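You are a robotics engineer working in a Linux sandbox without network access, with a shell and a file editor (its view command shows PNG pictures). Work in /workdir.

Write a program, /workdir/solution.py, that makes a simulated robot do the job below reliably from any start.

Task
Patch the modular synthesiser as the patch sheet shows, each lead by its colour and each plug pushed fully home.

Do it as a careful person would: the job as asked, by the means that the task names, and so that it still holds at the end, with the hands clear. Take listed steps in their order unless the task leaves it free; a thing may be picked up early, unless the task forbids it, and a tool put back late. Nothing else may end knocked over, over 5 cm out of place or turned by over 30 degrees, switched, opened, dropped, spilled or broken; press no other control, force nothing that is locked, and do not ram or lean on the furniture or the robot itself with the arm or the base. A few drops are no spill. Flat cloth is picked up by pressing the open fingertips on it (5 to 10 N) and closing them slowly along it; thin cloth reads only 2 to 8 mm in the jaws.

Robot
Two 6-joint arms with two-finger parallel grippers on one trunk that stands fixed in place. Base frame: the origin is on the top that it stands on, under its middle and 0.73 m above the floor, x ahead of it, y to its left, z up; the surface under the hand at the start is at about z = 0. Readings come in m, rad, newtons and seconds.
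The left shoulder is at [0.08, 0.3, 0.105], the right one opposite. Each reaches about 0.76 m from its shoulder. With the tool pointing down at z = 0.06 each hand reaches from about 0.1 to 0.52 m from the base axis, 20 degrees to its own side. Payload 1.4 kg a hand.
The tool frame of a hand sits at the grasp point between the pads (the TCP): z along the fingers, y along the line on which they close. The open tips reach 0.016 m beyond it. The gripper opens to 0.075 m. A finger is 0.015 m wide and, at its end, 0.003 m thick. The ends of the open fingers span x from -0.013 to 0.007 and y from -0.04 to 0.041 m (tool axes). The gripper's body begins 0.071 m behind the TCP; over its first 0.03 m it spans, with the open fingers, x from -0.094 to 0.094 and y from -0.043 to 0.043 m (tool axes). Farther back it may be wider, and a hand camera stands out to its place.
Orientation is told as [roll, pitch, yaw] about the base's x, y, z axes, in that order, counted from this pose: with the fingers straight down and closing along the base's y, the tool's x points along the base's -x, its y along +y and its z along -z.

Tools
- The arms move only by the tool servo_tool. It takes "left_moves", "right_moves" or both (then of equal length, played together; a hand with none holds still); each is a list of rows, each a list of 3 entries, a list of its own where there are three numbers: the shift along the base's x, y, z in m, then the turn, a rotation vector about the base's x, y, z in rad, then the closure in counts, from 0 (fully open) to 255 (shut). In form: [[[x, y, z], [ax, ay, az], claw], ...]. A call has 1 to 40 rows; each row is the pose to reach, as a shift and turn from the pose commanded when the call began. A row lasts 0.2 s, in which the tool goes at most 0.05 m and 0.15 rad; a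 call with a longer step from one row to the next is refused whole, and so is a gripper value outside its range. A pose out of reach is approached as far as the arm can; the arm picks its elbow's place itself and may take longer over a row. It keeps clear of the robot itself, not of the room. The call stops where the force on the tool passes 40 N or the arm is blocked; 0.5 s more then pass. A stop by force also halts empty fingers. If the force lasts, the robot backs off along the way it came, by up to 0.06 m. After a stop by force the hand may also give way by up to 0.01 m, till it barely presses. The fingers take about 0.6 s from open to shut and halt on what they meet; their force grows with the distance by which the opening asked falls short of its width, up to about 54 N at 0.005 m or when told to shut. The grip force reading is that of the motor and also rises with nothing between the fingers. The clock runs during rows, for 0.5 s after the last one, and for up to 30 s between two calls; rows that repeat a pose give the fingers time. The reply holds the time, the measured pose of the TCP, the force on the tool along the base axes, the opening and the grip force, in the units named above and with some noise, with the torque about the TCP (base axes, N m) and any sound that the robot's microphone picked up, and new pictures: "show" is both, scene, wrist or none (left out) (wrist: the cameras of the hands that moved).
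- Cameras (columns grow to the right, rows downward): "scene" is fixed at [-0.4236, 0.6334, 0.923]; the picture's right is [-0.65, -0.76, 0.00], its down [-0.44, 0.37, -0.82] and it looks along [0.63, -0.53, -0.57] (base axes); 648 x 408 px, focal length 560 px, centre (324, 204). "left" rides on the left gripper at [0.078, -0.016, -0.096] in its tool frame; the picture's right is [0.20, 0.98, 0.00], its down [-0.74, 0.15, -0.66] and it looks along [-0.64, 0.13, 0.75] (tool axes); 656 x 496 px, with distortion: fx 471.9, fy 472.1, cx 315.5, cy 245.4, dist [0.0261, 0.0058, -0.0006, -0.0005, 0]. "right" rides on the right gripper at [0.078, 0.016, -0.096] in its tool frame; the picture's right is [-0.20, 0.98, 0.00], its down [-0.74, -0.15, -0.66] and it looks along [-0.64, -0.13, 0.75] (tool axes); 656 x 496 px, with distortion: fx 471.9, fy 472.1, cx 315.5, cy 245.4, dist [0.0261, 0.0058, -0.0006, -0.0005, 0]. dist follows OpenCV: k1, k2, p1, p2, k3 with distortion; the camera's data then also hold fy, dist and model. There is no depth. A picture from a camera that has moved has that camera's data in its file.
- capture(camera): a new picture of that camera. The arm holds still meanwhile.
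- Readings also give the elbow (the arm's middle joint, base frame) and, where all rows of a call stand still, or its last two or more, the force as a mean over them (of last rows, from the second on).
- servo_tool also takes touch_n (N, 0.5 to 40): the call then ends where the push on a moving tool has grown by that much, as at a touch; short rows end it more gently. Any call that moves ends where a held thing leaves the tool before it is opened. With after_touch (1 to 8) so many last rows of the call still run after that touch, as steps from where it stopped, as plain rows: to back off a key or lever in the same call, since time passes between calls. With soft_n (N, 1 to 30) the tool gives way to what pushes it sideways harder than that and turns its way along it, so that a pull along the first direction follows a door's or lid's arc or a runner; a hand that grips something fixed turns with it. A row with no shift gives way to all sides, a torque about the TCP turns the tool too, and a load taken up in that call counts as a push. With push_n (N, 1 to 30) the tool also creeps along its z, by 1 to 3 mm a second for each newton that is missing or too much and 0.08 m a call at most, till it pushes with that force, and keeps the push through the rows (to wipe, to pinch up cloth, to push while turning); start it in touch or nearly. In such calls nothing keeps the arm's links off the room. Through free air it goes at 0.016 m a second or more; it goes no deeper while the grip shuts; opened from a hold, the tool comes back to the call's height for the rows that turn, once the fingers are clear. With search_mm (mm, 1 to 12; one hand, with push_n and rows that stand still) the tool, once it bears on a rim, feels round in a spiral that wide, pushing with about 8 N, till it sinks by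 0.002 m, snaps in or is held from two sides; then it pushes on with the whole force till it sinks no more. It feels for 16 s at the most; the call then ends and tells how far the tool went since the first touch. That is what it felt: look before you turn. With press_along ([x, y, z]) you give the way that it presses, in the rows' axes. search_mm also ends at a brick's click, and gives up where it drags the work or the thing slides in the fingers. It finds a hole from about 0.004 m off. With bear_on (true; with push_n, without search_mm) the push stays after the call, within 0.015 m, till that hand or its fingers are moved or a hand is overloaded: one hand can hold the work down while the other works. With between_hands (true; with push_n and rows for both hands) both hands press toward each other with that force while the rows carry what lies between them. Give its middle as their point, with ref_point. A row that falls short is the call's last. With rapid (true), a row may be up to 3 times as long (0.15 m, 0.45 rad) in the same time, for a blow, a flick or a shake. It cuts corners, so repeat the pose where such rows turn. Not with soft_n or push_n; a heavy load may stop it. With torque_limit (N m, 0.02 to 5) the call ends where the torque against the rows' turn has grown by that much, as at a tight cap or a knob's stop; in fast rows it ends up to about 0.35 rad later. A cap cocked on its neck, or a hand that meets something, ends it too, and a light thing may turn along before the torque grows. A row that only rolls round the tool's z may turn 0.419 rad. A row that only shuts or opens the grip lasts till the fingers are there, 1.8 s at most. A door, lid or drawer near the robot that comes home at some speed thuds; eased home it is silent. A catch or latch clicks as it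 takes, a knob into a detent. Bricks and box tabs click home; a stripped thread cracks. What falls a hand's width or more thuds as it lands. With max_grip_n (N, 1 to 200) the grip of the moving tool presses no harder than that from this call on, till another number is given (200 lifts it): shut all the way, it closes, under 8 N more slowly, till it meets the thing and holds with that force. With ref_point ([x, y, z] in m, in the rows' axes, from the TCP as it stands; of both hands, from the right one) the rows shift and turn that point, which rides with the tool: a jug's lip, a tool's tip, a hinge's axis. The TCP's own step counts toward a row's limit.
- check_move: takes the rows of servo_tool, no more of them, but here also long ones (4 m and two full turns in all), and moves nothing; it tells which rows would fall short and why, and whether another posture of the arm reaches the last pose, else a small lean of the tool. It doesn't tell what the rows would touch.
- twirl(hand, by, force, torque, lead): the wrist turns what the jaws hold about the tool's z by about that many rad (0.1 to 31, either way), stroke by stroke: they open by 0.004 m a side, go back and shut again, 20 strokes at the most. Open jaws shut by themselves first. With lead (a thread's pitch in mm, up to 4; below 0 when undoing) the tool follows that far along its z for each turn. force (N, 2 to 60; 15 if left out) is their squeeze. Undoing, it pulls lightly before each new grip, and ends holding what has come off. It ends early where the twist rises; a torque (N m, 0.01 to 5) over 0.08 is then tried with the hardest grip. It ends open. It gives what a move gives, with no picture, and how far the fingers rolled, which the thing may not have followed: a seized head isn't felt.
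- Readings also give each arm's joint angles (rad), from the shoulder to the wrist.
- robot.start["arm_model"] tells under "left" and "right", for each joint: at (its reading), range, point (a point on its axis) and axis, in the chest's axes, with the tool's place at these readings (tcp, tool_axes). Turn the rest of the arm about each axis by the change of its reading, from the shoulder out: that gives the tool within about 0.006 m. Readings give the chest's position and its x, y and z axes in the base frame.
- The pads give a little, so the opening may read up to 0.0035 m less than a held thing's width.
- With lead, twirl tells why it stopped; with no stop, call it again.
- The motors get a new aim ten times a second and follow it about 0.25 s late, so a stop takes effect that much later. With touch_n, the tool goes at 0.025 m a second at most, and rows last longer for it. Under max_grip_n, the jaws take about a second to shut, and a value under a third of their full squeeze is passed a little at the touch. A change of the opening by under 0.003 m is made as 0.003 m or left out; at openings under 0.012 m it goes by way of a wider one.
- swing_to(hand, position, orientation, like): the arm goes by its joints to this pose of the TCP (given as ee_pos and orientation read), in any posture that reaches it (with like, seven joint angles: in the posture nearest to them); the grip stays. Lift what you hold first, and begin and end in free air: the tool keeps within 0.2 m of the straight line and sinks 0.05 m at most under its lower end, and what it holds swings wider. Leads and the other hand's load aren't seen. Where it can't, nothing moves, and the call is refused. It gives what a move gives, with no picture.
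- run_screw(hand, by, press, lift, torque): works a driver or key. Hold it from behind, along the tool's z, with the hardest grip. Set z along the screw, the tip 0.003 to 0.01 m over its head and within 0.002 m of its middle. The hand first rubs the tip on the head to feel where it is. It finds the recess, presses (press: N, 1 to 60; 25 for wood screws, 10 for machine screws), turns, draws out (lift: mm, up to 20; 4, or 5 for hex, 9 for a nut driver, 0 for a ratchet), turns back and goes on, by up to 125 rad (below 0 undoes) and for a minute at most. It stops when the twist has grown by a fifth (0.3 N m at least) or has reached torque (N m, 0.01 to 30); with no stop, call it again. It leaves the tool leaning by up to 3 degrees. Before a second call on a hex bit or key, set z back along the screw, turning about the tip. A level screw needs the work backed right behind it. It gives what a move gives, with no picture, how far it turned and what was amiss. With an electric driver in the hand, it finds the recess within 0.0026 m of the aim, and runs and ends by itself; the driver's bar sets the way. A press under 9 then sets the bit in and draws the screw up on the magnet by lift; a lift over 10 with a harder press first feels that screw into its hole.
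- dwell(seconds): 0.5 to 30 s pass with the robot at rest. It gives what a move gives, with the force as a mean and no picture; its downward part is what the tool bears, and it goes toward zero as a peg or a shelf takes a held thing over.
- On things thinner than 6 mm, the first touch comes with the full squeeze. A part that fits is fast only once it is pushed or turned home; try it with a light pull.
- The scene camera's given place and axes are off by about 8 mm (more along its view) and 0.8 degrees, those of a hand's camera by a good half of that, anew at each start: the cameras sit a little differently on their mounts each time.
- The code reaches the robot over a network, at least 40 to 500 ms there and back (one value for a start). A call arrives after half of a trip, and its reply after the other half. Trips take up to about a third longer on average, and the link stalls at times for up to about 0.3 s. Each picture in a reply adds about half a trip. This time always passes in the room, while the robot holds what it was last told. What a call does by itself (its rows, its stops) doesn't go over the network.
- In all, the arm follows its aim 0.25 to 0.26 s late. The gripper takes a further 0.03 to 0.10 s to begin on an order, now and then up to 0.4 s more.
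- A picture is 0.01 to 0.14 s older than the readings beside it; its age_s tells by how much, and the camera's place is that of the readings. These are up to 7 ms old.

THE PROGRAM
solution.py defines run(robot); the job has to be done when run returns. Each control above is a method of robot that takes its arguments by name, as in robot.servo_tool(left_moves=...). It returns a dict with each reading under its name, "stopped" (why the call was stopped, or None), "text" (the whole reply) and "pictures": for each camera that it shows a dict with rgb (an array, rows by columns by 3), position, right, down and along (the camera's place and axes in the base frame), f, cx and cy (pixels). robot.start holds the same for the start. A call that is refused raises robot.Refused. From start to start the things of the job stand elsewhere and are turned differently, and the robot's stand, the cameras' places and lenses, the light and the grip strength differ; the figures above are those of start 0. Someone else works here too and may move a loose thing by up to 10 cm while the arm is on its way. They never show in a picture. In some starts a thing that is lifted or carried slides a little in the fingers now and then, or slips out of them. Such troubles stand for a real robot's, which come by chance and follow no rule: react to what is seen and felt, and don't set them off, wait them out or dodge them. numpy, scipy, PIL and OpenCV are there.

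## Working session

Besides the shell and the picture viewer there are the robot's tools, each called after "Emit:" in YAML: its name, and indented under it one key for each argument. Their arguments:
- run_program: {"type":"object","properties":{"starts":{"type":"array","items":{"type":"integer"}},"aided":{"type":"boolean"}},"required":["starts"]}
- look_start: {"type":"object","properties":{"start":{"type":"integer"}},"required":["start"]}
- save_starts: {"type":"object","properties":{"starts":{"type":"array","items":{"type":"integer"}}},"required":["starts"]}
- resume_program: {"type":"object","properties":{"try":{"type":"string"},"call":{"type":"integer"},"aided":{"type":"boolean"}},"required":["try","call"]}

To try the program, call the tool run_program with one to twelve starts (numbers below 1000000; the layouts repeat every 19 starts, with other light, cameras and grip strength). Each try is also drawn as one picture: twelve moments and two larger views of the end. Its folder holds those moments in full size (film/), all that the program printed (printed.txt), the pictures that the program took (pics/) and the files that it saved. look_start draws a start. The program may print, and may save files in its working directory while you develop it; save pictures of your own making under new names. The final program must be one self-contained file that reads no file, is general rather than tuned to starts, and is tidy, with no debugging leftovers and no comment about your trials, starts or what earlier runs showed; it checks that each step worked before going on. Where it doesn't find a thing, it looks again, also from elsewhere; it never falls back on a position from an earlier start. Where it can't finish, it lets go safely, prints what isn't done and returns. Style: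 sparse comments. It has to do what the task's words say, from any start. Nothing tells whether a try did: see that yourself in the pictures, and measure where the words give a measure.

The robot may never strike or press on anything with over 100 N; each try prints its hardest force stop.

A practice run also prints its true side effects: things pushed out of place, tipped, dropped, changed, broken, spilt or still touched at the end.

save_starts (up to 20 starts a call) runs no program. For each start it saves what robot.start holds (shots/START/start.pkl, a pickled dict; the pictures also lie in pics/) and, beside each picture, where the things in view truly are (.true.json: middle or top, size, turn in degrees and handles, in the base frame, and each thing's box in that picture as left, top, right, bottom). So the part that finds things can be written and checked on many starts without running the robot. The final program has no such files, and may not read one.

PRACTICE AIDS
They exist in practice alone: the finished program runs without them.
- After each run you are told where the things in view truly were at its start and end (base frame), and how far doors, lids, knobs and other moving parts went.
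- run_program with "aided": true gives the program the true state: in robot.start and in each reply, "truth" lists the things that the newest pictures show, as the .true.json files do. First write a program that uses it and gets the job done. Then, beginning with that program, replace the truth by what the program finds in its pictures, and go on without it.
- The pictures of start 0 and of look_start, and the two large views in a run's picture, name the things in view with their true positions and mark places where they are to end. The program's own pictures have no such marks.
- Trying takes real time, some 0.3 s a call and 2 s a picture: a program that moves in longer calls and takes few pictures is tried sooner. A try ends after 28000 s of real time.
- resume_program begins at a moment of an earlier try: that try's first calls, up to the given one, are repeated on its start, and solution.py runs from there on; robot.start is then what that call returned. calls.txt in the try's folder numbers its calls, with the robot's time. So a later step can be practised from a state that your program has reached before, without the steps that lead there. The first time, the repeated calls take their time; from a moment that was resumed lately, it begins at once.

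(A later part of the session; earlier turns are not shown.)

```bash
cd /workdir; cat src/d_scene.py; cat dev/dbg.py
```

```text
class Panel:
    """The synthesiser's place, and a map of the print on its face by which a hand's camera finds its own place."""

    CELL = 0.0005

    def __init__(self):
        self.p, self.R = np.array([0.28, 0.0, PANEL_Z]), np.eye(3)
        x, y = np.mgrid[-0.082:0.05:self.CELL, -0.154:0.154:self.CELL]
        self.cells = np.dstack([x, y, 0 * x])
        self.forget()

    def forget(self):
        self.sightings = []
        self.print = np.ones(self.cells.shape[:2], np.float32)
        self.sharpness = np.zeros_like(self.print)

    def at(self, x, y, z=0.0):
        return self.p + self.R @ [x, y, z]

    def local(self, points):
        return (points - self.p) @ self.R

    def beside(self, points):
        return box_distance(self.local(points)[..., :2], 0, np.array([HALF_DEPTH, HALF_WIDTH]))

    def jack(self, index):
        return self.at(*JACKS[index])

    def place(self, p, R):
        self.p, self.R = level(p) + PANEL_Z * UP, yawed(heading(R[:, 0]))

    def sight(self, arm, view):
        """Look for the jacks in a view, and note them if there is no doubt which is which."""
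        uv = panel_rings(view)
        matches = grid_matches(view, uv, PANEL_Z * UP, np.eye(3))
        best = [match for match in matches if len(match[0]) == len(matches[0][0])]
        if not best:
            return False
        jacks, seen, p, R = min(best, key=lambda match: norm(match[2] - self.p))
        if not self.sightings:
            self.place(p, R)
        expected = any(sighting[0] is arm for sighting in self.sightings) and norm(p - self.p) < 0.02
        if not (len(jacks) >= 12 and len(best) == 1 or len(jacks) >= 6 and expected):
            return False
        self.sightings.append((arm, arm.read_joints(), view.lens, JACKS[jacks], uv[seen]))
        flat, _, sharpness = self.flatten(view, p, R)
        better = sharpness > self.sharpness
        self.print[better], self.sharpness[better] = flat[better], sharpness[better]
        return True

    def white_balance(self, view):
        points = self.cells[::8, ::8].reshape(-1, 3) @ self.R.T + self.p
        white = np.median(sample(view.smooth, view.pixels(points[view.sees(points)])), axis=0)
        return np.clip(white.mean() / white, 0.8, 1.25)

    def calibrate(self, arms):
        """Find the arms' joint offsets together with the panel's place. Tells whether all sightings fit."""
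        def residuals(x):
            errors = []
            for arm, q, lens, jacks, uv in self.sightings:
                p, R = arm.pose(q + (x[:6] if arm is arms[0] else x[6:12]))
                points = jacks @ yawed(x[14]).T + [x[12], x[13], PANEL_Z]
                errors.append((lens(((points - p) @ R - arm.eye) @ arm.eye_axes) - uv).ravel() / 4)
            return np.r_[np.concatenate(errors), (x[:12] - np.tile(USUAL_OFFSETS, 2)) / np.tile(OFFSET_SPREAD, 2)]

        x = least_squares(residuals, np.r_[arms[0].offsets, arms[1].offsets, self.p[:2], heading(self.R[:, 0])], loss="soft_l1").x
        arms[0].offsets, arms[1].offsets = x[:6], x[6:12]
        self.place(x[12:14], yawed(x[14]))
        D('calib',4*abs(residuals(x)[:-12]).max(),4*abs(residuals(x)[:-12]).mean()) #DBG
        return abs(residuals(x)).max() < 8

    def flatten(self, view, p, R, cells=None):
        """The face as seen from above: its brightness, each cell's pixel, and pixels per mm (0 where it is hidden)."""
        points = (self.cells if cells is None else cells) @ R.T + p
        uv = np.clip(view.pixels(points), -99, 9999).astype(np.float32)
        coloured = (view.hsv[..., 1] > 0.3) & (view.smooth.max(2) - view.smooth.min(2) > 22)
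        free = 1 - cv2.dilate(view.hand | coloured.astype(np.uint8), disc(5))
        seen = (cv2.remap(free, uv, None, cv2.INTER_NEAREST) > 0) & (view.depth(points) > 0.03)
        grey = cv2.remap(view.grey, uv, None, cv2.INTER_LINEAR, borderMode=cv2.BORDER_REPLICATE)
        ground = cv2.blur(cv2.dilate(grey * seen, np.ones((31, 31), np.uint8)), (15, 15))
        flat = np.where(seen, np.minimum(grey / np.maximum(0.9 * ground, 1), 1), 1).astype(np.float32)
        return flat, uv, seen * 0.001 * view.f * abs((view.p - p) @ R[:, 2]) / ((points - view.p) ** 2).sum(2)

    def search(self, view):
        """The rough place and axes, far round the last ones, at which the print fits this view best."""
        def ink(flat, seen):
            coarse, seen = (cv2.resize(image.astype(np.float32), None, fx=0.25, fy=0.25, interpolation=cv2.INTER_AREA) for image in (flat, seen))
            return np.clip(cv2.GaussianBlur(coarse, (0, 0), 0.8) - cv2.GaussianBlur(coarse, (0, 0), 4), -0.25, 0.25) * seen

        reach = 0.14
        x, y = np.mgrid[-0.082 - reach:0.05 + reach:self.CELL, -0.154 - reach:0.154 + reach:self.CELL]
        flat, _, sharpness = self.flatten(view, self.p, self.R, np.dstack([x, y, 0 * x]))
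        seen, printed = ink(flat, sharpness > 0.4), ink(self.print, self.sharpness > 0)
        middle = (0.154 + reach) / (4 * self.CELL), (0.082 + reach) / (4 * self.CELL)
        fits = []
        for turn in np.arange(-36, 37, 1.5):
            turned = cv2.warpAffine(seen, cv2.getRotationMatrix2D(middle, -turn, 1), seen.shape[::-1])
            _, peak, _, (column, row) = cv2.minMaxLoc(cv2.matchTemplate(turned, printed, cv2.TM_CCORR))
            fits.append((peak, turn, 4 * self.CELL * row - reach, 4 * self.CELL * column - reach))
        _, turn, x, y = max(fits)
        self.dbg=sorted(fits)[::-1] #DBG
        R = self.R @ yawed(rad(turn))
        return self.p + R @ [x, y, 0], R

    def track(self, view, origin, axes):
        """The panel's place and axes as this view has them, from a close guess; or None."""
        corners = cv2.goodFeaturesToTrack(self.print, 400, 0.03, 9, blockSize=9).reshape(-1, 2).astype(int)

        def pose_of(x):
            turn = rot(x[3:])
            return view.p + turn @ (origin - view.p) + x[:3], turn @ axes

        x, half = np.zeros(6), 14
        for reach, scale in ((30, 3.0), (8, 1.0), (3, 0.5)):
            flat, uv, sharpness = self.flatten(view, *pose_of(x))
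            pad = half + reach
            flat = np.pad(flat, pad, constant_values=1)
            printed = np.pad(np.where(sharpness > 0, self.print, np.float32(1)) if reach < 10 else self.print, half, constant_values=1)
            usable = cv2.blur((sharpness > 0.45).astype(np.float32), (2 * half, 2 * half)) > 0.8
            points, pixels = [], []
            for column, row in corners[usable[corners[:, 1], corners[:, 0]]]:
                score = cv2.matchTemplate(flat[row:row + 2 * pad + 1, column:column + 2 * pad + 1],
                                          printed[row:row + 2 * half + 1, column:column + 2 * half + 1], cv2.TM_CCOEFF_NORMED)
                _, peak, _, (j, i) = cv2.minMaxLoc(score)
                if 0.65 < peak < 1 and 0 < min(i, j) and max(i, j) < 2 * reach:
                    fine = [(c - a) / (2 * (2 * b - a - c) + 1e-9) for a, b, c in (score[i, j - 1:j + 2], score[i - 1:i + 2, j])]
                    points.append(self.cells[row, column])
                    pixels.append(sample(uv, np.array([column + j - reach, row + i - reach]) + fine))
            if len(points) < 6:
                return None

            def errors(y):
                p, R = pose_of(y)
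                return view.pixels(np.array(points) @ R.T + p) - pixels

            for width in (6 * scale, scale):
                x = least_squares(lambda y: np.r_[errors(y).ravel() / width, y[:3] / 0.006, y[3:] / 0.02], x,
                                  loss="cauchy", x_scale=[1, 1, 1, 8, 8, 8]).x
            good = norm(errors(x), axis=1) < 3 * scale
        return pose_of(x) if good.sum() >= max(6, 0.4 * usable[corners[:, 1], corners[:, 0]].sum()) else None

    def displacement(self, p, R):
        return norm((JACKS @ (R - self.R).T + p - self.p)[:, :2], axis=1).max()

    def confirm(self, view):
        """The place and axes that this view gives the panel, if it is where it was."""
        found = self.track(view, self.p, self.R)
        return found if found and self.displacement(*found) < 0.01 else None


def box_distance(points, middle, half):
    beyond = abs(points - middle) - half
    return norm(np.maximum(beyond, 0), axis=-1) + np.minimum(beyond.max(-1), 0)


def trunk_distance(points):
    return np.hypot(np.maximum(points[:, 0] + 0.15 * points[:, 2], 0), points[:, 1]) - 0.05


class Room:
    """What the arms have to keep clear of, and ways through it."""

    def __init__(self, arms):
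        self.arms = arms
        self.panel = Panel()
        self.sheet = None
        self.board = self.panel.p, self.panel.R
        self.table = None
        self.seated = {}

    def sheet_pose(self):
        """The place and axes of the drawing on the patch sheet."""
        if self.sheet is None:
            return self.panel.at(0.22, 0, 0.1), self.panel.R @ rot([0, SHEET_LEAN - np.pi / 2, 0])
        return self.sheet

    def find_table(self, views):
        """Fit a rectangle to the wood on both sides of the sheet: the middle of its rear edge, its axes and its half width."""
        middle = level(self.sheet_pose()[0])
        x, y = np.mgrid[-0.15:0.25:0.003, -0.6:0.6:0.003]
        points = np.dstack([x, y, 0 * x])
        seen = np.array([view.sees(points + middle) for view in views]) & (abs(y) > 0.22)
        saturation = np.array([sample(view.hsv[..., 1], view.pixels(points + middle)) for view in views])
        votes = np.sign((seen * np.sign(saturation - 0.55 * np.percentile(saturation[seen], 80))).sum(0)).ravel()
        bins, fits = (np.arange(-0.2, 0.3, 0.003), np.arange(0, 0.6, 0.003)), []
        for yaw in rad(np.arange(-20, 20, 0.5)):
            ahead, aside, _ = (points.reshape(-1, 3) @ yawed(yaw)).T
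            sums = np.array([np.histogram2d(ahead, side * aside, bins, weights=votes)[0].cumsum(0).cumsum(1) for side in (1, -1)])
            rear = sums.max(2).sum(0).argmax()
            fits.append((sums[:, rear].max(1).sum(), yaw, bins[0][rear + 1], *bins[1][sums[:, rear].argmax(1) + 1]))
        _, yaw, rear, left, right = max(fits)
        D('table',deg(yaw),mm([rear,left,right])) #DBG
        if 0.06 < rear < 0.2 and 0.4 < min(left, right) and max(left, right) < 0.55:
            self.table = middle + yawed(yaw) @ [rear, (left - right) / 2, 0], yawed(yaw), (left + right) / 2

    def distance(self, points):
        local = self.panel.local(points)
        p, R = self.sheet_pose()
        page = (points - p) @ R
        behind = (points - p) @ unit(level(R[:, 0]))
        posts = [((0.063, (2.5 - column) * COLUMN, 0), (0.009, 0.009, 0.016)) for column in range(6)]
        posts += [(JACKS[jack], half) for jack in self.seated for half in ((0.006, 0.006, 0.04), (0.002, 0.002, 0.06))]
        middles, halves = np.array(posts + [((0, 0, -0.03), (HALF_DEPTH, HALF_WIDTH, 0.03))]).swapaxes(0, 1)
        rear, axes, half = self.table or (p + 0.1 * unit(level(R[:, 0])), yawed(heading(R[:, 0])), 0.46)
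        table = (points - rear) @ axes
        margin = 0.005 * min(sum(arm.events["lean"] for arm in self.arms), 3)
        return np.min([points[:, 2], trunk_distance(points), box_distance(local[:, None], middles, halves).min(1),
                       box_distance((points - self.board[0]) @ self.board[1], -PANEL_Z * UP, [HALF_DEPTH + 0.02, HALF_WIDTH + 0.02, 0.008]),
                       np.max([page[:, 2], abs(page[:, 1]) - 0.205, points[:, 2] - 0.26, behind - 0.11], axis=0) - 0.012 - margin,
                       np.minimum(-table[:, 0] - 0.005, np.maximum(half - abs(table[:, 1]), 0.25 - points[:, 0])) - margin], axis=0)

    def other(self, arm):
        return self.arms[arm is self.arms[0]]

    def clearance(self, arm, q, opening=0.012, lift=0.0):
        middles, radii = arm.spheres(q, opening)
        middles += lift * UP
        other = self.other(arm)
        others, sizes = (part[-22:] for part in other.spheres(other.read("joint angles")[JOINTS] + other.offsets, 0))
        apart = norm(middles[-22:, None] - others, axis=2) - radii[-22:, None] - sizes
        shoulder = norm(middles[:-10] - arm.shoulder, axis=1) - radii[:-10]
        return min((self.distance(middles[:-2]) - radii[:-2]).min(), apart.min() - 0.035, shoulder.min() - 0.073)

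    def raised(self, arm, q, height):
        return arm.shifted(q, max(height - arm.pose(q)[0][2], 0) * UP, weight=0.02)

    def travel(self, arm, goal, height=0.0, claw=None, step=0.035):
        """Go to these joint angles by a clear way, crossing over at that height or higher."""
        start, best = arm.aimed_joints(), None
        opening = max(arm.read("opening"), 0 if claw is None else MAX_OPENING * (1 - claw / 255))
        needed = min(0.008, self.clearance(arm, start, opening), self.clearance(arm, goal, opening)) - 0.001
        for top, inward in ((0, 0), (0.1, 0), (0.16, 0), (0.16, 0.06), (0.22, 0), (0.2, 0.12), (0.3, 0), (0.3, 0.15)):
            stations = [self.raised(arm, q, max(top, height)) for q in (start, goal)]
            middle = self.raised(arm, np.mean(stations, axis=0), max(top, height))
            if inward:
                middle = arm.shifted(middle, inward * unit(level(arm.base - arm.pose(middle)[0])), weight=0.02)
            path = arm.through([q for q in (stations[0], middle, stations[1]) if min(norm(q - start), norm(q - goal)) > 0.02] + [goal], step)
            room = min(self.clearance(arm, q, opening) for q in path)
            if best is None or room > best[0]:
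                best = room, path
            if room >= needed:
                break
        if best[0] < needed - 0.012 or not arm.send(best[1], claw):
            D('TRAVEL FAILED',best[0],needed) #DBG
            return False
        arm.trim()
        return True

    def viewpoint(self, arm, target, distance, azimuth, slope):
        """Joint angles from which the camera sees the target, if it can toward that azimuth and that far from straight down."""
        options = [((turn / 50) ** 2 + ((lean + 25 - np.degrees(slope)) / 22) ** 2 + 6 * np.log(zoom) ** 2, turn, lean, zoom)
                   for turn in range(-135, 136, 15) for lean in range(-10, 71, 10) for zoom in (0.8, 1, 1.25, 1.55)]
        for _, turn, lean, zoom in sorted(options):
            R = facing(azimuth + rad(turn), rad(lean))
            eye = target - zoom * distance * (R @ unit(arm.eye_axes @ [0, -0.28, 1]))
            p = eye - R @ arm.eye
            if p[2] < (0.06 if self.panel.beside(p) > 0.05 else 0.17 if self.seated else 0.11) or norm(level(p - arm.base)) < 0.13:
                continue
            if self.distance(np.linspace(eye, target, 12)[:-2]).min() < 0:
                continue
            q = arm.solve(p, R)
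            if q is not None and self.clearance(arm, q, IDLE_OPENING) > 0.015:
                return q
        return None

    def look_at(self, arm, target, distance, azimuth, slope=rad(30)):
        q = self.viewpoint(arm, target, distance, azimuth, slope)
        claw = None if arm.holds_something() else claw_for(IDLE_OPENING)
        if q is None or not self.travel(arm, q, self.crossing_height(arm, q), claw):
            return None
        return arm.look()

    def crossing_height(self, arm, goal):
        """How high the tool has to stay on its way there, for the leads on the panel."""
        way = np.linspace(arm.pose()[0], arm.pose(goal)[0], 8)
        near = self.panel.beside(way).min() < 0.04
        return 0.0 if norm(way[0] - way[-1]) < 0.03 else 0.06 if not near else 0.18 if self.seated else 0.11

    def park(self, arm):
        y = arm.side * max(0.37, arm.side * self.panel.p[1] + 0.37)
        q = arm.nearest([0.24, y, 0.28], facing(0, rad(28)), margin=0.06)[0]
        for _ in range(3):
            if abs(q - arm.joints()).max() < 0.1 or self.travel(arm, q, self.crossing_height(arm, q)):
                return
            arm.send(arm.through([arm.shifted(arm.joints(), [0, 0.04 * arm.side, 0.02], weight=0.02)], 0.015))


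import pickle, sys, glob, time, traceback
np.set_printoptions(precision=4,suppress=True,linewidth=200)
LOG=[];MOV=[];NOTES=[];G=dict(calls=0,pics=0,job=None,t=0)
class Counting:
    def __init__(s,r): s.r=r; s.start=r.start; s.Refused=r.Refused
    def __getattr__(s,n):
        f=getattr(s.r,n)
        def g(*a,**k):
            r=f(*a,**k);G['calls']+=1;G['pics']+=len(r.get('pictures') or {});G['t']=r.get('t',G['t'])
            odd=[l for l in r['text'].split('\n') if l and not l.startswith(('left_','right_','chest','head ','t:','left j','right j','stops so','hardest press'))]
            ss=[l for l in r['text'].split('\n') if l.startswith('hardest press')]
            if ss and ss!=G.get('ss'): G['ss']=ss;odd+=ss
            if n!='capture' and (odd or r['stopped']): D('said',r['stopped'] or '',[o[:150] for o in odd if not r['stopped'] or r['stopped'] not in o])
            return r
        return g
def fmt(x):
    if isinstance(x,(float,np.floating)): return f'{x:.4g}'
    return str(x)
def D(*a): NOTES.append(f"[{len(LOG)} c{G['calls']} t{G['t']:.0f}] "+' '.join(fmt(x) for x in a))
def mm(v): return np.round(np.asarray(v)*1000,1)
def deg(v): return np.round(np.degrees(v),1)
_look=Arm.look
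def look(self,tag=None):
    v=_look(self);f=sys._getframe(1)
    while f.f_code.co_name in('look_at',): f=f.f_back
    rd={k:x for k,x in self.readings.items() if k not in('pictures','text')}
    pic=self.readings['pictures'][self.name]
    rd['pictures']={self.name:{k:x for k,x in pic.items() if k!='rgb'}}
    LOG.append(dict(tag=tag or f.f_code.co_name,cam=self.name,vp=v.p,vR=v.R,gains=self.gains,pose=self.pose(),k=G['pics']-1,call=G['calls'],**rd))
    return v
Arm.look=look
def scene(robot,tag=''):
    r=robot.capture(camera='scene'); LOG.append(dict(tag=tag,cam='scene',k=G['pics']-1,call=G['calls'],**r))
_send=Arm.send
def send(self,path,claw=None,**o):
    path=list(path)
    q0=self.joints();a0=self.aimed_joints();r=_send(self,path,claw,**o)
    MOV.append(dict(arm=self.name,q0=q0,a0=a0,a=self.aimed_joints(),rows=len(path),opt=o,n=len(LOG),call=G['calls'],q=self.joints(),F=self.read('contact_force'),ok=r,by=sys._getframe(1).f_code.co_name,by2=sys._getframe(2).f_code.co_name));return r
Arm.send=send
def state(a,tag=''):
    p,R=a.pose(); D(tag,f"p={mm(p)} z={R[:,2].round(2)} F={a.read('contact_force')} open={a.read('opening')} gf={a.read('gripper_force')}")
def truth(a,c,both=False):
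    for t in a.readings.get('truth') or []:
        if t['name']==c+' patch plug' and (both or norm(np.array(t['centre'])-a.pose()[0])<0.05): D('      true',t['centre'],t['yaw'],t['tilt'],t['foot_top_z'])
def true_slant(a,c):
    p,R=a.pose();T=[t for t in a.readings.get('truth') or [] if t['name']==c+' patch plug' and norm(t['centre']-p)<0.05]
    if not T: return ''
    t=min(T,key=lambda t:norm(t['centre']-p));al=np.arange(0,120.,0.5);tilt=np.degrees(np.arccos(-(R[2,0]*np.sin(rad(al))+R[2,2]*np.cos(rad(al)))));k=tilt.argmin()
    return f"true {al[k+abs(tilt[k:]-t['tilt']).argmin()]}"
def checkpoint(tag=''):
    G['colour']=tag
    j=G['job'];rb=j.arms[0].robot;rd=j.arms[0].readings;pics=rd['pictures']
    for a in j.arms:a.robot=None
    rd['pictures']={};si=j.panel.sightings;j.panel.sightings=[];ce=j.panel.cells;j.panel.cells=None
    pickle.dump(j,open(f"ck{G['calls']}.pkl",'wb'));D('CHECKPOINT',G['calls'],tag)
    for a in j.arms:a.robot=rb
    rd['pictures']=pics;j.panel.sightings=si;j.panel.cells=ce
def restore(robot,run,call):
    class U(pickle.Unpickler):
        def find_class(s,m,n): return globals()[n] if n in('Job','Arm','Chain','Panel','Room') else super().find_class(m,n)
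    j=U(open(glob.glob(f'/workdir/runs/{run}*/ck{call}.pkl')[0],'rb')).load()
    j.arms[0].readings.update(robot.start);j.panel.cells=Panel().cells
    for a in j.arms:a.robot=robot
    G['job']=j;G['calls']=call;return j
G.update(fails=0,maxfails=12,t0=time.time())
def failed(f):
    G['fails']+=f;D('FAIL' if f else 'OK','real',time.time()-G['t0'],'cpu',time.process_time())
    if G['fails']>=G['maxfails']: raise StopIteration
def dump():
    for l in LOG: l['total']=G['pics']
    pickle.dump(LOG,open('log.pkl','wb'));pickle.dump(MOV,open('mov.pkl','wb'));open('notes.txt','w').write('\n'.join(NOTES)+'\n')
import types
_m=sys.modules['sol']=types.ModuleType('sol')
for _c in(Job,Arm,Chain,Panel,Room): _c.__module__='sol';setattr(_m,_c.__name__,_c)
_init=Job.__init__
def init(self,robot): G['job']=self;_init(self,robot)
Job.__init__=init
main=run
def run(robot):
    try: main(Counting(robot))
    except StopIteration: print("gave up",G["job"].room.seated)
    except Exception: D(traceback.format_exc());print(traceback.format_exc()[-900:])
    finally: dump()
```

```bash
cd /workdir; sed -n 1,400p src/e_job.py
```

```text
class Job:
    def __init__(self, robot):
        readings = dict(robot.start)
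        self.arms = [Arm(robot, name, readings) for name in ("left", "right")]
        self.room = Room(self.arms)
        self.panel = self.room.panel
        self.patch = {}
        self.last_seen = {}
        self.misses, self.doubts = Counter(), Counter()
        self.unseen = set()
        self.tried = []
        self.random = np.random.default_rng(0)

    def glance(self, arm, p, azimuth, lean, claw):
        q = arm.nearest(p, facing(rad(azimuth) * arm.side, rad(lean)), margin=0.08)[0]
        arm.send(arm.through([q]), claw)
        return arm.look()

    def find_panel(self, arm):
        for x, y, lean in ((0.19, 0.12, 3), (0.19, 0.02, 20), (0.14, 0.04, -5)):
            self.panel.sight(arm, self.glance(arm, [x, y * arm.side, 0.17], -30, lean, 255))
            for aside in (0.04, -0.01, 0.08):
                p = np.clip(self.panel.at(-0.1, aside * arm.side, 0.12), [0.13, -0.2, 0], [0.27, 0.2, 1])
                view = self.glance(arm, p, -10, 8, 255)
                if self.panel.sight(arm, view):
                    return True
        return False

    def survey(self):
        """Find the panel, and with its help the errors of the arms and their cameras."""
        self.panel.forget()
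        views = {arm: [self.glance(arm, [0.24, 0.33 * arm.side, 0.16], 0, 10, 0)] for arm in self.arms}
        for arm in self.arms:
            sighted = 0
            if self.panel.sightings or self.find_panel(arm):
                for x, y, z, azimuth, lean, claw in SURVEY:
                    view = self.glance(arm, self.panel.at(x, y * arm.side, z), azimuth, lean, claw)
                    if self.panel.sight(arm, view):
                        self.panel.calibrate(self.arms)
                        arm.gains = arm.gains * self.panel.white_balance(view) ** 0.6
                        sighted += 1
                    if not claw:
                        views[arm].append(view)
                arm.find_eye(views[arm])
            D('eye',sighted,mm(arm.eye),arm.gains) #DBG
            arm.send(arm.through([arm.nearest([0.24, 0.36 * arm.side, 0.16], facing(0, rad(10)))[0]]), 255)
            if sighted < 3 or not self.panel.calibrate(self.arms):
                return False
        self.room.board = self.panel.p, self.panel.R
        D('panel',mm(self.panel.p),deg(heading(self.panel.R[:,0])),deg(self.arms[0].offsets),deg(self.arms[1].offsets)) #DBG
        return True

    def find_panel_again(self, arm):
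        for x, y, distance in ((0, 0.07, 0.23), (0, -0.03, 0.27), (-0.08, 0.08, 0.27), (0.07, 0.03, 0.3), (0, 0.16, 0.3)):
            view = self.room.look_at(arm, self.panel.at(x, y * arm.side), distance, -rad(15) * arm.side, rad(25))
            found = view and self.panel.track(view, *self.panel.search(view))
            D('refind',found and mm(found[0]-self.panel.p)) #DBG
            if found:
                self.panel.place(*found)
                return True
        return False

    def read_patch(self):
        """Read the sheet until two views of it agree."""
        patches = []
        for arm in self.arms:
            for distance, turn in ((0.36, 0), (0.33, -15), (0.4, 8), (0.3, -25), (0.37, -8)):
                p, R = self.room.sheet_pose()
                view = self.room.look_at(arm, p - 0.014 * R[:, 0], distance, rad(turn) * arm.side, rad(77))
                found = view and read_sheet(view, p, R)
                D('sheet',found and (found[2],mm(self.panel.local(found[0])),deg(heading(found[1][:,0])))) #DBG
                if found:
                    p, R, patch = found
                    self.room.sheet = p, yawed(heading(R[:, 1]) - np.pi / 2) @ rot([0, SHEET_LEAN - np.pi / 2, 0])
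                    if patch and patch in patches:
                        self.patch = patch
                        break
                    patches.append(patch)
            self.room.park(arm)
            if self.patch:
                return True
        return False

    def spot(self, view, colour):
        """The loose plugs of a colour in this view, the one with most free cable first, and places where there may be more."""
        p, R = self.room.sheet_pose()
        page = np.mgrid[-0.18:0.12:20j, -0.21:0.21:20j, 0:1].reshape(3, -1).T @ R.T + p
        post = np.mgrid[-0.012:0.012:2j, -0.012:0.012:2j, 0:0.034:2j].reshape(3, -1).T
        posts = [self.panel.jack(jack) + post for jack in self.patch[colour] if jack in self.room.seated]
        ignored = view.silhouettes([page] + posts)
        found, hints = Outline(view, colour).plugs(ignored)
        if not found and view.mask(colour).any():
            brightest = np.percentile(view.hsv[..., 2][view.mask(colour) > 0], 99)
            found, more = Outline(view, colour, 0.53 * brightest).plugs(ignored)
            hints = more or hints
        _, labels, stats, _ = cv2.connectedComponentsWithStats(view.mask(colour))
        free = stats[labels, cv2.CC_STAT_AREA] * (labels > 0)
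        plugs = []
        for centre, axis in sorted(found, key=lambda plug: (-sample(free, view.pixels(plug[0])).round(), -plug[0][0])):
            if centre[2] < BODY_R:
                centre = view.on_plane(view.pixels(centre), BODY_R * UP)[0]
            plugs.append((centre, unit(level(axis)) if centre[2] < 0.015 or abs(axis[2]) < 0.22 else axis))
        return plugs, hints

    def find_leads(self):
        views = []
        for places in (((-0.1, 0), (0.04, 0)), ((-0.22, 25), (-0.04, -20), (0.09, 10))):
            for arm in self.arms:
                for beyond, azimuth in places:
                    target = level(self.room.sheet_pose()[0]) + [beyond, 0.31 * arm.side, 0]
                    view = self.room.look_at(arm, target, 0.28, rad(azimuth) * arm.side)
                    if view:
                        views.append(view)
                        self.last_seen.update({colour: centre for colour in self.patch for centre, _ in self.spot(view, colour)[0]})
                self.room.park(arm)
            D('leads',{c:mm(p) for c,p in self.last_seen.items()}) #DBG
            if len(self.last_seen) == len(self.patch):
                break
        if views:
            self.room.find_table(views)

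    def landing(self, arm, aside):
        p = level(self.panel.at(-0.03, aside * arm.side))
        p[0] = max(p[0], 0.25)
        return p

    def find_plugs(self, arm, colour):
        places = [(self.last_seen[colour], 0.25)] if colour in self.last_seen else []
        places += [(level(self.panel.at(x, y * arm.side)), 0.3) for x, y in
                   ((0.03, 0.3), (0.18, 0.3), (-0.1, 0.25), (0, 0.1), (0.32, 0.32), (-0.14, 0.05), (0.1, 0.42), (0, -0.1))]
        closer = 0
        while places:
            target, distance = places.pop(0)
            view = self.room.look_at(arm, target, distance, heading(target - arm.base) + self.random.uniform(-0.5, 0.5))
            plugs, hints = self.spot(view, colour) if view else ([], [])
            D('find',colour,mm(target),view is not None,[(mm(c),deg(heading(a)),deg(np.arcsin(a[2]))) for c,a in plugs],mm(hints)) #DBG
            if plugs:
                return plugs
            if hints and closer < 4:
                self.last_seen[colour] = hints[0]
                places.insert(0, (hints[closer % len(hints)], 0.2))
                closer += 1
        return []

    def fits(self, arm, plug, slant, R, opening, margin=0.07):
        q = arm.solve(plug[0] - R @ planned_hold(slant)[:3], R, margin)
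        lift = 0.003 + 0.01 * min(plug[1][2], 0) + (opening / 2 + 0.002) * abs(R[2, 1])
        return q is not None and self.room.clearance(arm, q, opening, lift) >= 0

    def grasp(self, arm, plug, opening):
        """The best way to take a loose plug: its cost, the plug's slant in the fingers, and the tool's axes."""
        options, best = [], None
        for skew, roll, slant in product((0, -12, 12, -24, 24, -33, 33), range(-175, 181, 5), SLANTS):
            R = holding(yawed(rad(skew)) @ plug[1], rad(slant), rad(roll))
            if R[2, 2] < -0.5 and R[2, 0] < 0.6 and abs(R[2, 1]) < 0.78:
                repeats = sum(norm(R - other) < 0.3 for other in self.tried)
                awkward = (R[2, 1] / 0.3) ** 2 + (R[2, 1] / 0.36) ** 4 + (skew / 21) ** 2
                options.append((SLANTS[slant] + awkward + 3 * repeats, rad(slant), R))
        for cost, slant, R in sorted(options, key=lambda option: option[0]):
            if best and cost >= best[0]:
                break
            for width, penalty in ((0.012, np.inf), (opening, 3), (opening + 0.01, 1), (opening + 0.02, 0)):
                if not self.fits(arm, plug, slant, R, width):
                    break
                if cost + penalty < (best[0] if best else np.inf):
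                    best = cost + penalty, slant, R
        return best

    def hover(self, arm, plug, grasp, opening, spot):
        """Go over the plug and spot it from close by. Gives the plug and the grasp as they are then, or None."""
        for leeway in (0.3, 0.6, 0.9):
            cost, slant, R = grasp
            p = plug[0] - R @ planned_hold(slant)[:3] + 0.05 * unit(UP - R[:, 2] - 0.8 * R[2, 1] * R[:, 1])
            q = arm.nearest(p, R, arm.seed(p, R))[0]
            before, claw = plug, claw_for(opening + 0.014 * abs(R[:, 1] @ plug[1]))
            plug = self.room.travel(arm, q, self.room.crossing_height(arm, q), claw) and spot(plug)
            D('hover','x','cost',grasp[0],deg(grasp[1]),R[2].round(2),'skew',deg(np.arcsin(R[:,1]@before[1])),plug and (mm(self.panel.local(plug[0])),mm(plug[0]-before[0]),deg(heading(plug[1])),deg(np.arcsin(plug[1][2]))));truth(arm,G['colour'],1) #DBG
            if not plug:
                break
            if norm(plug[0] - before[0]) < 0.015 and angle_between(plug[1], before[1]) < leeway:
                turn = wrapped(heading(plug[1]) - heading(before[1])) if abs(plug[1][2]) < 0.4 else 0
                for turned in (yawed(np.clip(turn, -0.15, 0.15)) @ R, R):
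                    if leeway > 0.8 or self.fits(arm, plug, slant, turned, 0.016, margin=0):
                        return plug, (cost, slant, turned)
            grasp = self.grasp(arm, plug, opening)
            if grasp is None:
                break
        self.tried.append(R)
        return None

    def pick(self, arm, plug, grasp, opening, spot):
        """Take up the plug under the hand."""
        arm.hold, R = planned_hold(grasp[1]), grasp[2]
        self.tried.append(R)
        middle, play = arm.hold[:3], opening / 2 - BODY_R
        lying = abs(plug[1][2]) < 0.4
        rolled = lying * play * R[2, 1] * (level(R[:, 1]) + np.sign(R[2, 1]) * UP)
        depth = 0.007 if lying else 0.002
        above, leans = arm.joints(), arm.events["lean"]
        if arm.bring(middle, plug[0] + rolled + 0.016 * UP, R):
            arm.adjust(plug[0] + rolled + 0.012 * UP - arm.place_of(middle))
        # The hand bears on the springy cable as it comes down, which may shove the plug away.
        for left in range(4, -1, -1):
            shift = plug[0] + rolled - depth * UP - arm.place_of(middle)
            if arm.events["lean"] > leans or self.room.clearance(arm, arm.shifted(arm.joints(), shift), lift=0.012) < -0.006:
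                D('   retreat') #DBG
                arm.send(arm.through([above], 0.015))
                return False
            arm.creep(shift)
            blocked = arm.read("contact_force")[2] > 16
            plug = left and not blocked and spot(plug)
            off = plug and plug[0] + rolled - arm.place_of(middle)
            D('   low',(plug or None) and (mm(off@R),mm(off[2]),deg(np.arcsin(plug[1][2]))),arm.read('contact_force'));truth(arm,G['colour']) #DBG
            if not plug or norm(off) > 0.045 or (-0.006 < off @ plug[1] < 0.004 and abs(level(off) @ R[:, 1]) < play and off[2] > -0.004):
                break
            arm.creep(0.5 * level(off) + (0.012 if abs(off @ R[:, 1]) > play else 0.003) * UP)
        if rolled[2] > 0.001 or blocked:
            # The upper finger would pass over the plug unless the hand sinks while they close.
            arm.send([arm.pushing(arm.joints(), -3 * UP, middle)] * 4, claw_for(0.016))
            D('   staged',mm(arm.place_of(middle)),arm.read('contact_force'),arm.read('opening')) #DBG
            arm.grip(255)
        else:
            arm.grip(255, sink=depth / 2)
        if 0.007 < arm.read("opening") < 0.0101:
            # Pinched at the very tips, it would work loose.
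            D('   shallow',arm.read('opening')) #DBG
            arm.grip(claw_for(0.017))
            arm.grip(255, sink=0.005)
        state(arm,'gripped');truth(arm,G['colour']) #DBG
        if arm.holds_something() and arm.read("opening") < 0.0128:
            arm.nudge(0.06 * unit(UP - R[:, 2]), 0.015)
            if arm.holds_something():
                return True
        self.let_go(arm, opening)
        return False

    def take_plug(self, arm, colour, opening):
        def spot(plug):
            plug = min(self.spot(arm.look(), colour)[0], key=lambda other: norm(other[0] - plug[0]), default=None)
            if plug:
                self.last_seen[colour] = plug[0]
            return plug

        options = []
        for rank, plug in enumerate(self.find_plugs(arm, colour)):
            self.last_seen[colour] = plug[0]
            grasp = self.grasp(arm, plug, opening)
            options += [(grasp[0] + 0.6 * rank + 4 * (self.panel.beside(plug[0]) < 0), plug, grasp)] if grasp else []
        found = options and self.hover(arm, *min(options, key=lambda option: option[0])[1:], opening, spot)
        return bool(found) and self.pick(arm, *found, opening, spot)

    def take_cable(self, arm, colour):
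        """Take up a lead whose plugs can't be got at, by a stretch of its cable that lies free on the table."""
        target = level(self.last_seen.get(colour, self.landing(arm, 0.28)))
        view = self.room.look_at(arm, target, 0.22, heading(target - arm.base), rad(15))
        if not view or not view.mask(colour).any():
            return False
        points = view.on_plane(np.argwhere(view.mask(colour))[::2, ::-1], BODY_R * UP)
        for point in sorted(points[::40], key=lambda point: abs(norm(point - target) - self.random.uniform(0.04, 0.08)))[:30]:
            near = points[norm(points - point, axis=1) < 0.017]
            _, spread, axes = np.linalg.svd((near - near.mean(0)) / np.sqrt(len(near)), full_matrices=False)
            if len(near) > 40 and spread[0] > 0.008 and spread[1] < 0.002:
                for cable in ((near.mean(0), axes[0]), (near.mean(0), -axes[0])):
                    grasp = self.grasp(arm, cable, PICK_OPENINGS[0])
                    if grasp and self.hover(arm, cable, grasp, PICK_OPENINGS[0], lambda _: cable):
                        return self.pick(arm, cable, grasp, PICK_OPENINGS[0], lambda _: None)
        return False

    def grip_seated(self, arm, jack):
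        for slant in rad([28, 36, 44]):
            arm.hold = planned_hold(slant)
            middle = arm.hold[:3]
            for R in self.approaches(arm, jack, arm.hold)[:3:2]:
                p = self.panel.jack(jack) + 0.04 * UP - R @ middle
                arrived = self.room.travel(arm, arm.nearest(p, R, arm.seed(p, R))[0], 0.18, claw_for(0.02))
                found = arrived and self.panel.confirm(arm.look())
                D('unplug',jack,bool(found)) #DBG
                if found:
                    centre = found[0] + found[1] @ (JACKS[jack] + HOME_Z * UP)
                    arm.adjust(centre + 0.022 * UP - arm.place_of(middle))
                    arm.creep(centre - arm.place_of(middle))
                    arm.grip(255)
                    state(arm,'gripped') #DBG
                    return True
        return False

    def revisit(self, arm, jack, pull=False):
        """Press once more on the plug in this jack, or pull it out. True if it is in the hand then."""
        colour = self.room.seated.pop(jack)
        reached = self.grip_seated(arm, jack)
        if reached and arm.holds_plug():
            if pull and self.draw_out(arm):
                arm.events -= Counter(pop=1)
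                return True
            arm.events["snap"] = 0
            self.press(arm, arm.hold[:3], -UP)
        if not reached or arm.holds_something():
            self.room.seated[jack] = colour
        if reached:
            self.let_go(arm)
        return False

    def draw_aside(self, arm, colour):
        """Bring what was taken from among the leads to the side, step by step; let go if one of them holds it back."""
        p, R = self.landing(arm, HALF_WIDTH + 0.07) + 0.14 * UP, facing(rad(50) * arm.side)
        path = arm.through([self.room.raised(arm, arm.aimed_joints(), 0.17), arm.nearest(p, R, arm.seed(p, R))[0]], 0.015)
        for step, q in enumerate(path):
            if not arm.send([q]) or arm.lag() > 0.016:
                D('   snag',step,mm(arm.lag()),arm.read('contact_force')) #DBG
                arm.send(path[max(step - 3, 0):step + 1][::-1])
                self.last_seen[colour] = level(arm.pose()[0])
                self.let_go(arm)
                return False
        return True

    def draw_out(self, arm):
        """Lift the held plug off the panel, pulling harder and harder if it sticks."""
        middle = arm.hold[:3]
        clear = arm.place_of(middle)[2] + 0.012
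        arm.send(arm.through([arm.shifted(arm.joints(), 0.022 * UP)], 0.008))
        for force in (10, 14, 18, 22):
            if arm.place_of(middle)[2] < clear:
                arm.send(arm.through([arm.pushing(arm.joints(), force * UP, middle)], 0.006))
                D('   pull',force) #DBG
        free = arm.place_of(middle)[2] > clear
        arm.send(arm.through([arm.shifted(arm.joints(), 0.025 * free * UP)], 0.01))
        return free

    def take(self, arm, colour):
        """Get hold of the lead: by a loose plug or, where that fails again and again, by its cable or its seated plug."""
        turn = self.misses[colour] % (len(PICK_OPENINGS) + 1)
        seated = [jack for jack in self.patch[colour] if jack in self.room.seated]
        if turn < len(PICK_OPENINGS):
            taken = self.take_plug(arm, colour, PICK_OPENINGS[turn])
        else:
            taken = self.revisit(arm, seated[0], pull=True) if seated else self.take_cable(arm, colour)
        if taken and self.room.seated and self.panel.beside(arm.pose()[0]) < 0:
            taken = self.draw_aside(arm, colour)
        self.misses[colour] += 1
        if taken and arm.holds_plug():
            self.misses[colour], self.tried = 0, []
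        return taken

    def haul(self, arm):
        """Lift a lead so that its other plug comes down beside the synthesiser."""
        R = rot([0, -rad(40), 0]) @ facing(rad(60) * arm.side)
        q = arm.nearest(self.landing(arm, 0.29) + 0.32 * UP, R, margin=0.1, weight=0.02)[0]
        return any(self.room.travel(arm, q, height, step=0.025) for height in (0.3, 0.12))

    def hand_over(self, arm, colour):
        """Swing the lead over the synthesiser's front and lay its held end on the far side, for the other hand."""
        self.haul(arm)
        stations = []
        for aside, z in ((0.12, 0.4), (-0.06, 0.39), (-0.14, 0.27), (-0.22, 0.15), (-0.24, 0.08)):
            p = self.landing(arm, aside) + [-0.06 * (z > 0.2), 0, z]
            R = facing(heading(p - arm.base), 0.3 + 1.5 * z)
            stations.append(arm.nearest(p, R, arm.seed(p, R), 0.12, 0.01)[0])
        done = arm.send(takewhile(lambda q: self.room.clearance(arm, q) > -0.01, arm.through(stations, 0.02)))
        D('handed',done,mm(self.panel.local(arm.pose()[0])));truth(arm,colour,1) #DBG
        self.last_seen[colour] = level(arm.pose()[0])
        self.let_go(arm)
        return done and self.hand_for(colour) is not arm

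    def lay_down(self, arm, colour):
        """Put the held plug beside the synthesiser, turned so that it is easy to take."""
        centre, axis = in_hand(arm.hold)
        fixed = [arm.side * JACKS[jack, 1] for jack in self.patch[colour] if jack in self.room.seated]
        spot = self.landing(arm, np.clip(fixed[0] + 0.2, 0.215, 0.28) if fixed else 0.24)
        spot[2] = max((centre + PIN_END * axis)[2] + 0.008, 0.028)
        for turn in (110, 90, 70, 140) if fixed else (-90, -110, -70, 90):
            R = holding(direction(heading(spot - arm.base) + rad(turn) * arm.side), np.sign(arm.hold[3]) * np.pi / 2)
            q = arm.solve(spot, R)
            if q is not None and self.room.clearance(arm, q) > 0:
                break
        else:
            q = arm.nearest(spot + 0.02 * UP, facing(0))[0]
        above = arm.shifted(q, 0.04 * UP)
        if self.room.travel(arm, above, self.room.crossing_height(arm, above), step=0.025):
            arm.nudge(-0.04 * UP)
        D('laid',turn,mm(arm.pose()[0]-spot)) #DBG
        self.last_seen[colour] = level(arm.pose()[0])
        self.let_go(arm)

    def let_go(self, arm, opening=0.022):
        arm.grip(claw_for(opening))
        arm.send(arm.through([arm.shifted(arm.aimed_joints(), height * UP, weight) for height, weight in ((0.04, 0.2), (0.09, 0.02))], 0.015))

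    def measure(self, arm, colour):
        """Hold the plug over the table to see how it sits in the fingers."""
        for azimuth in (50, -10, 85):
            p, R = self.landing(arm, HALF_WIDTH + 0.05) + 0.1 * UP, facing(rad(azimuth) * arm.side)
            q = arm.nearest(p, R, arm.seed(p, R))[0]
            if arm.holds_plug() and self.room.travel(arm, q, self.room.crossing_height(arm, q), step=0.025):
                if arm.see_hold(colour):
                    return True
        return False

    def wipe(self, arm, colour, slant, effort):
```

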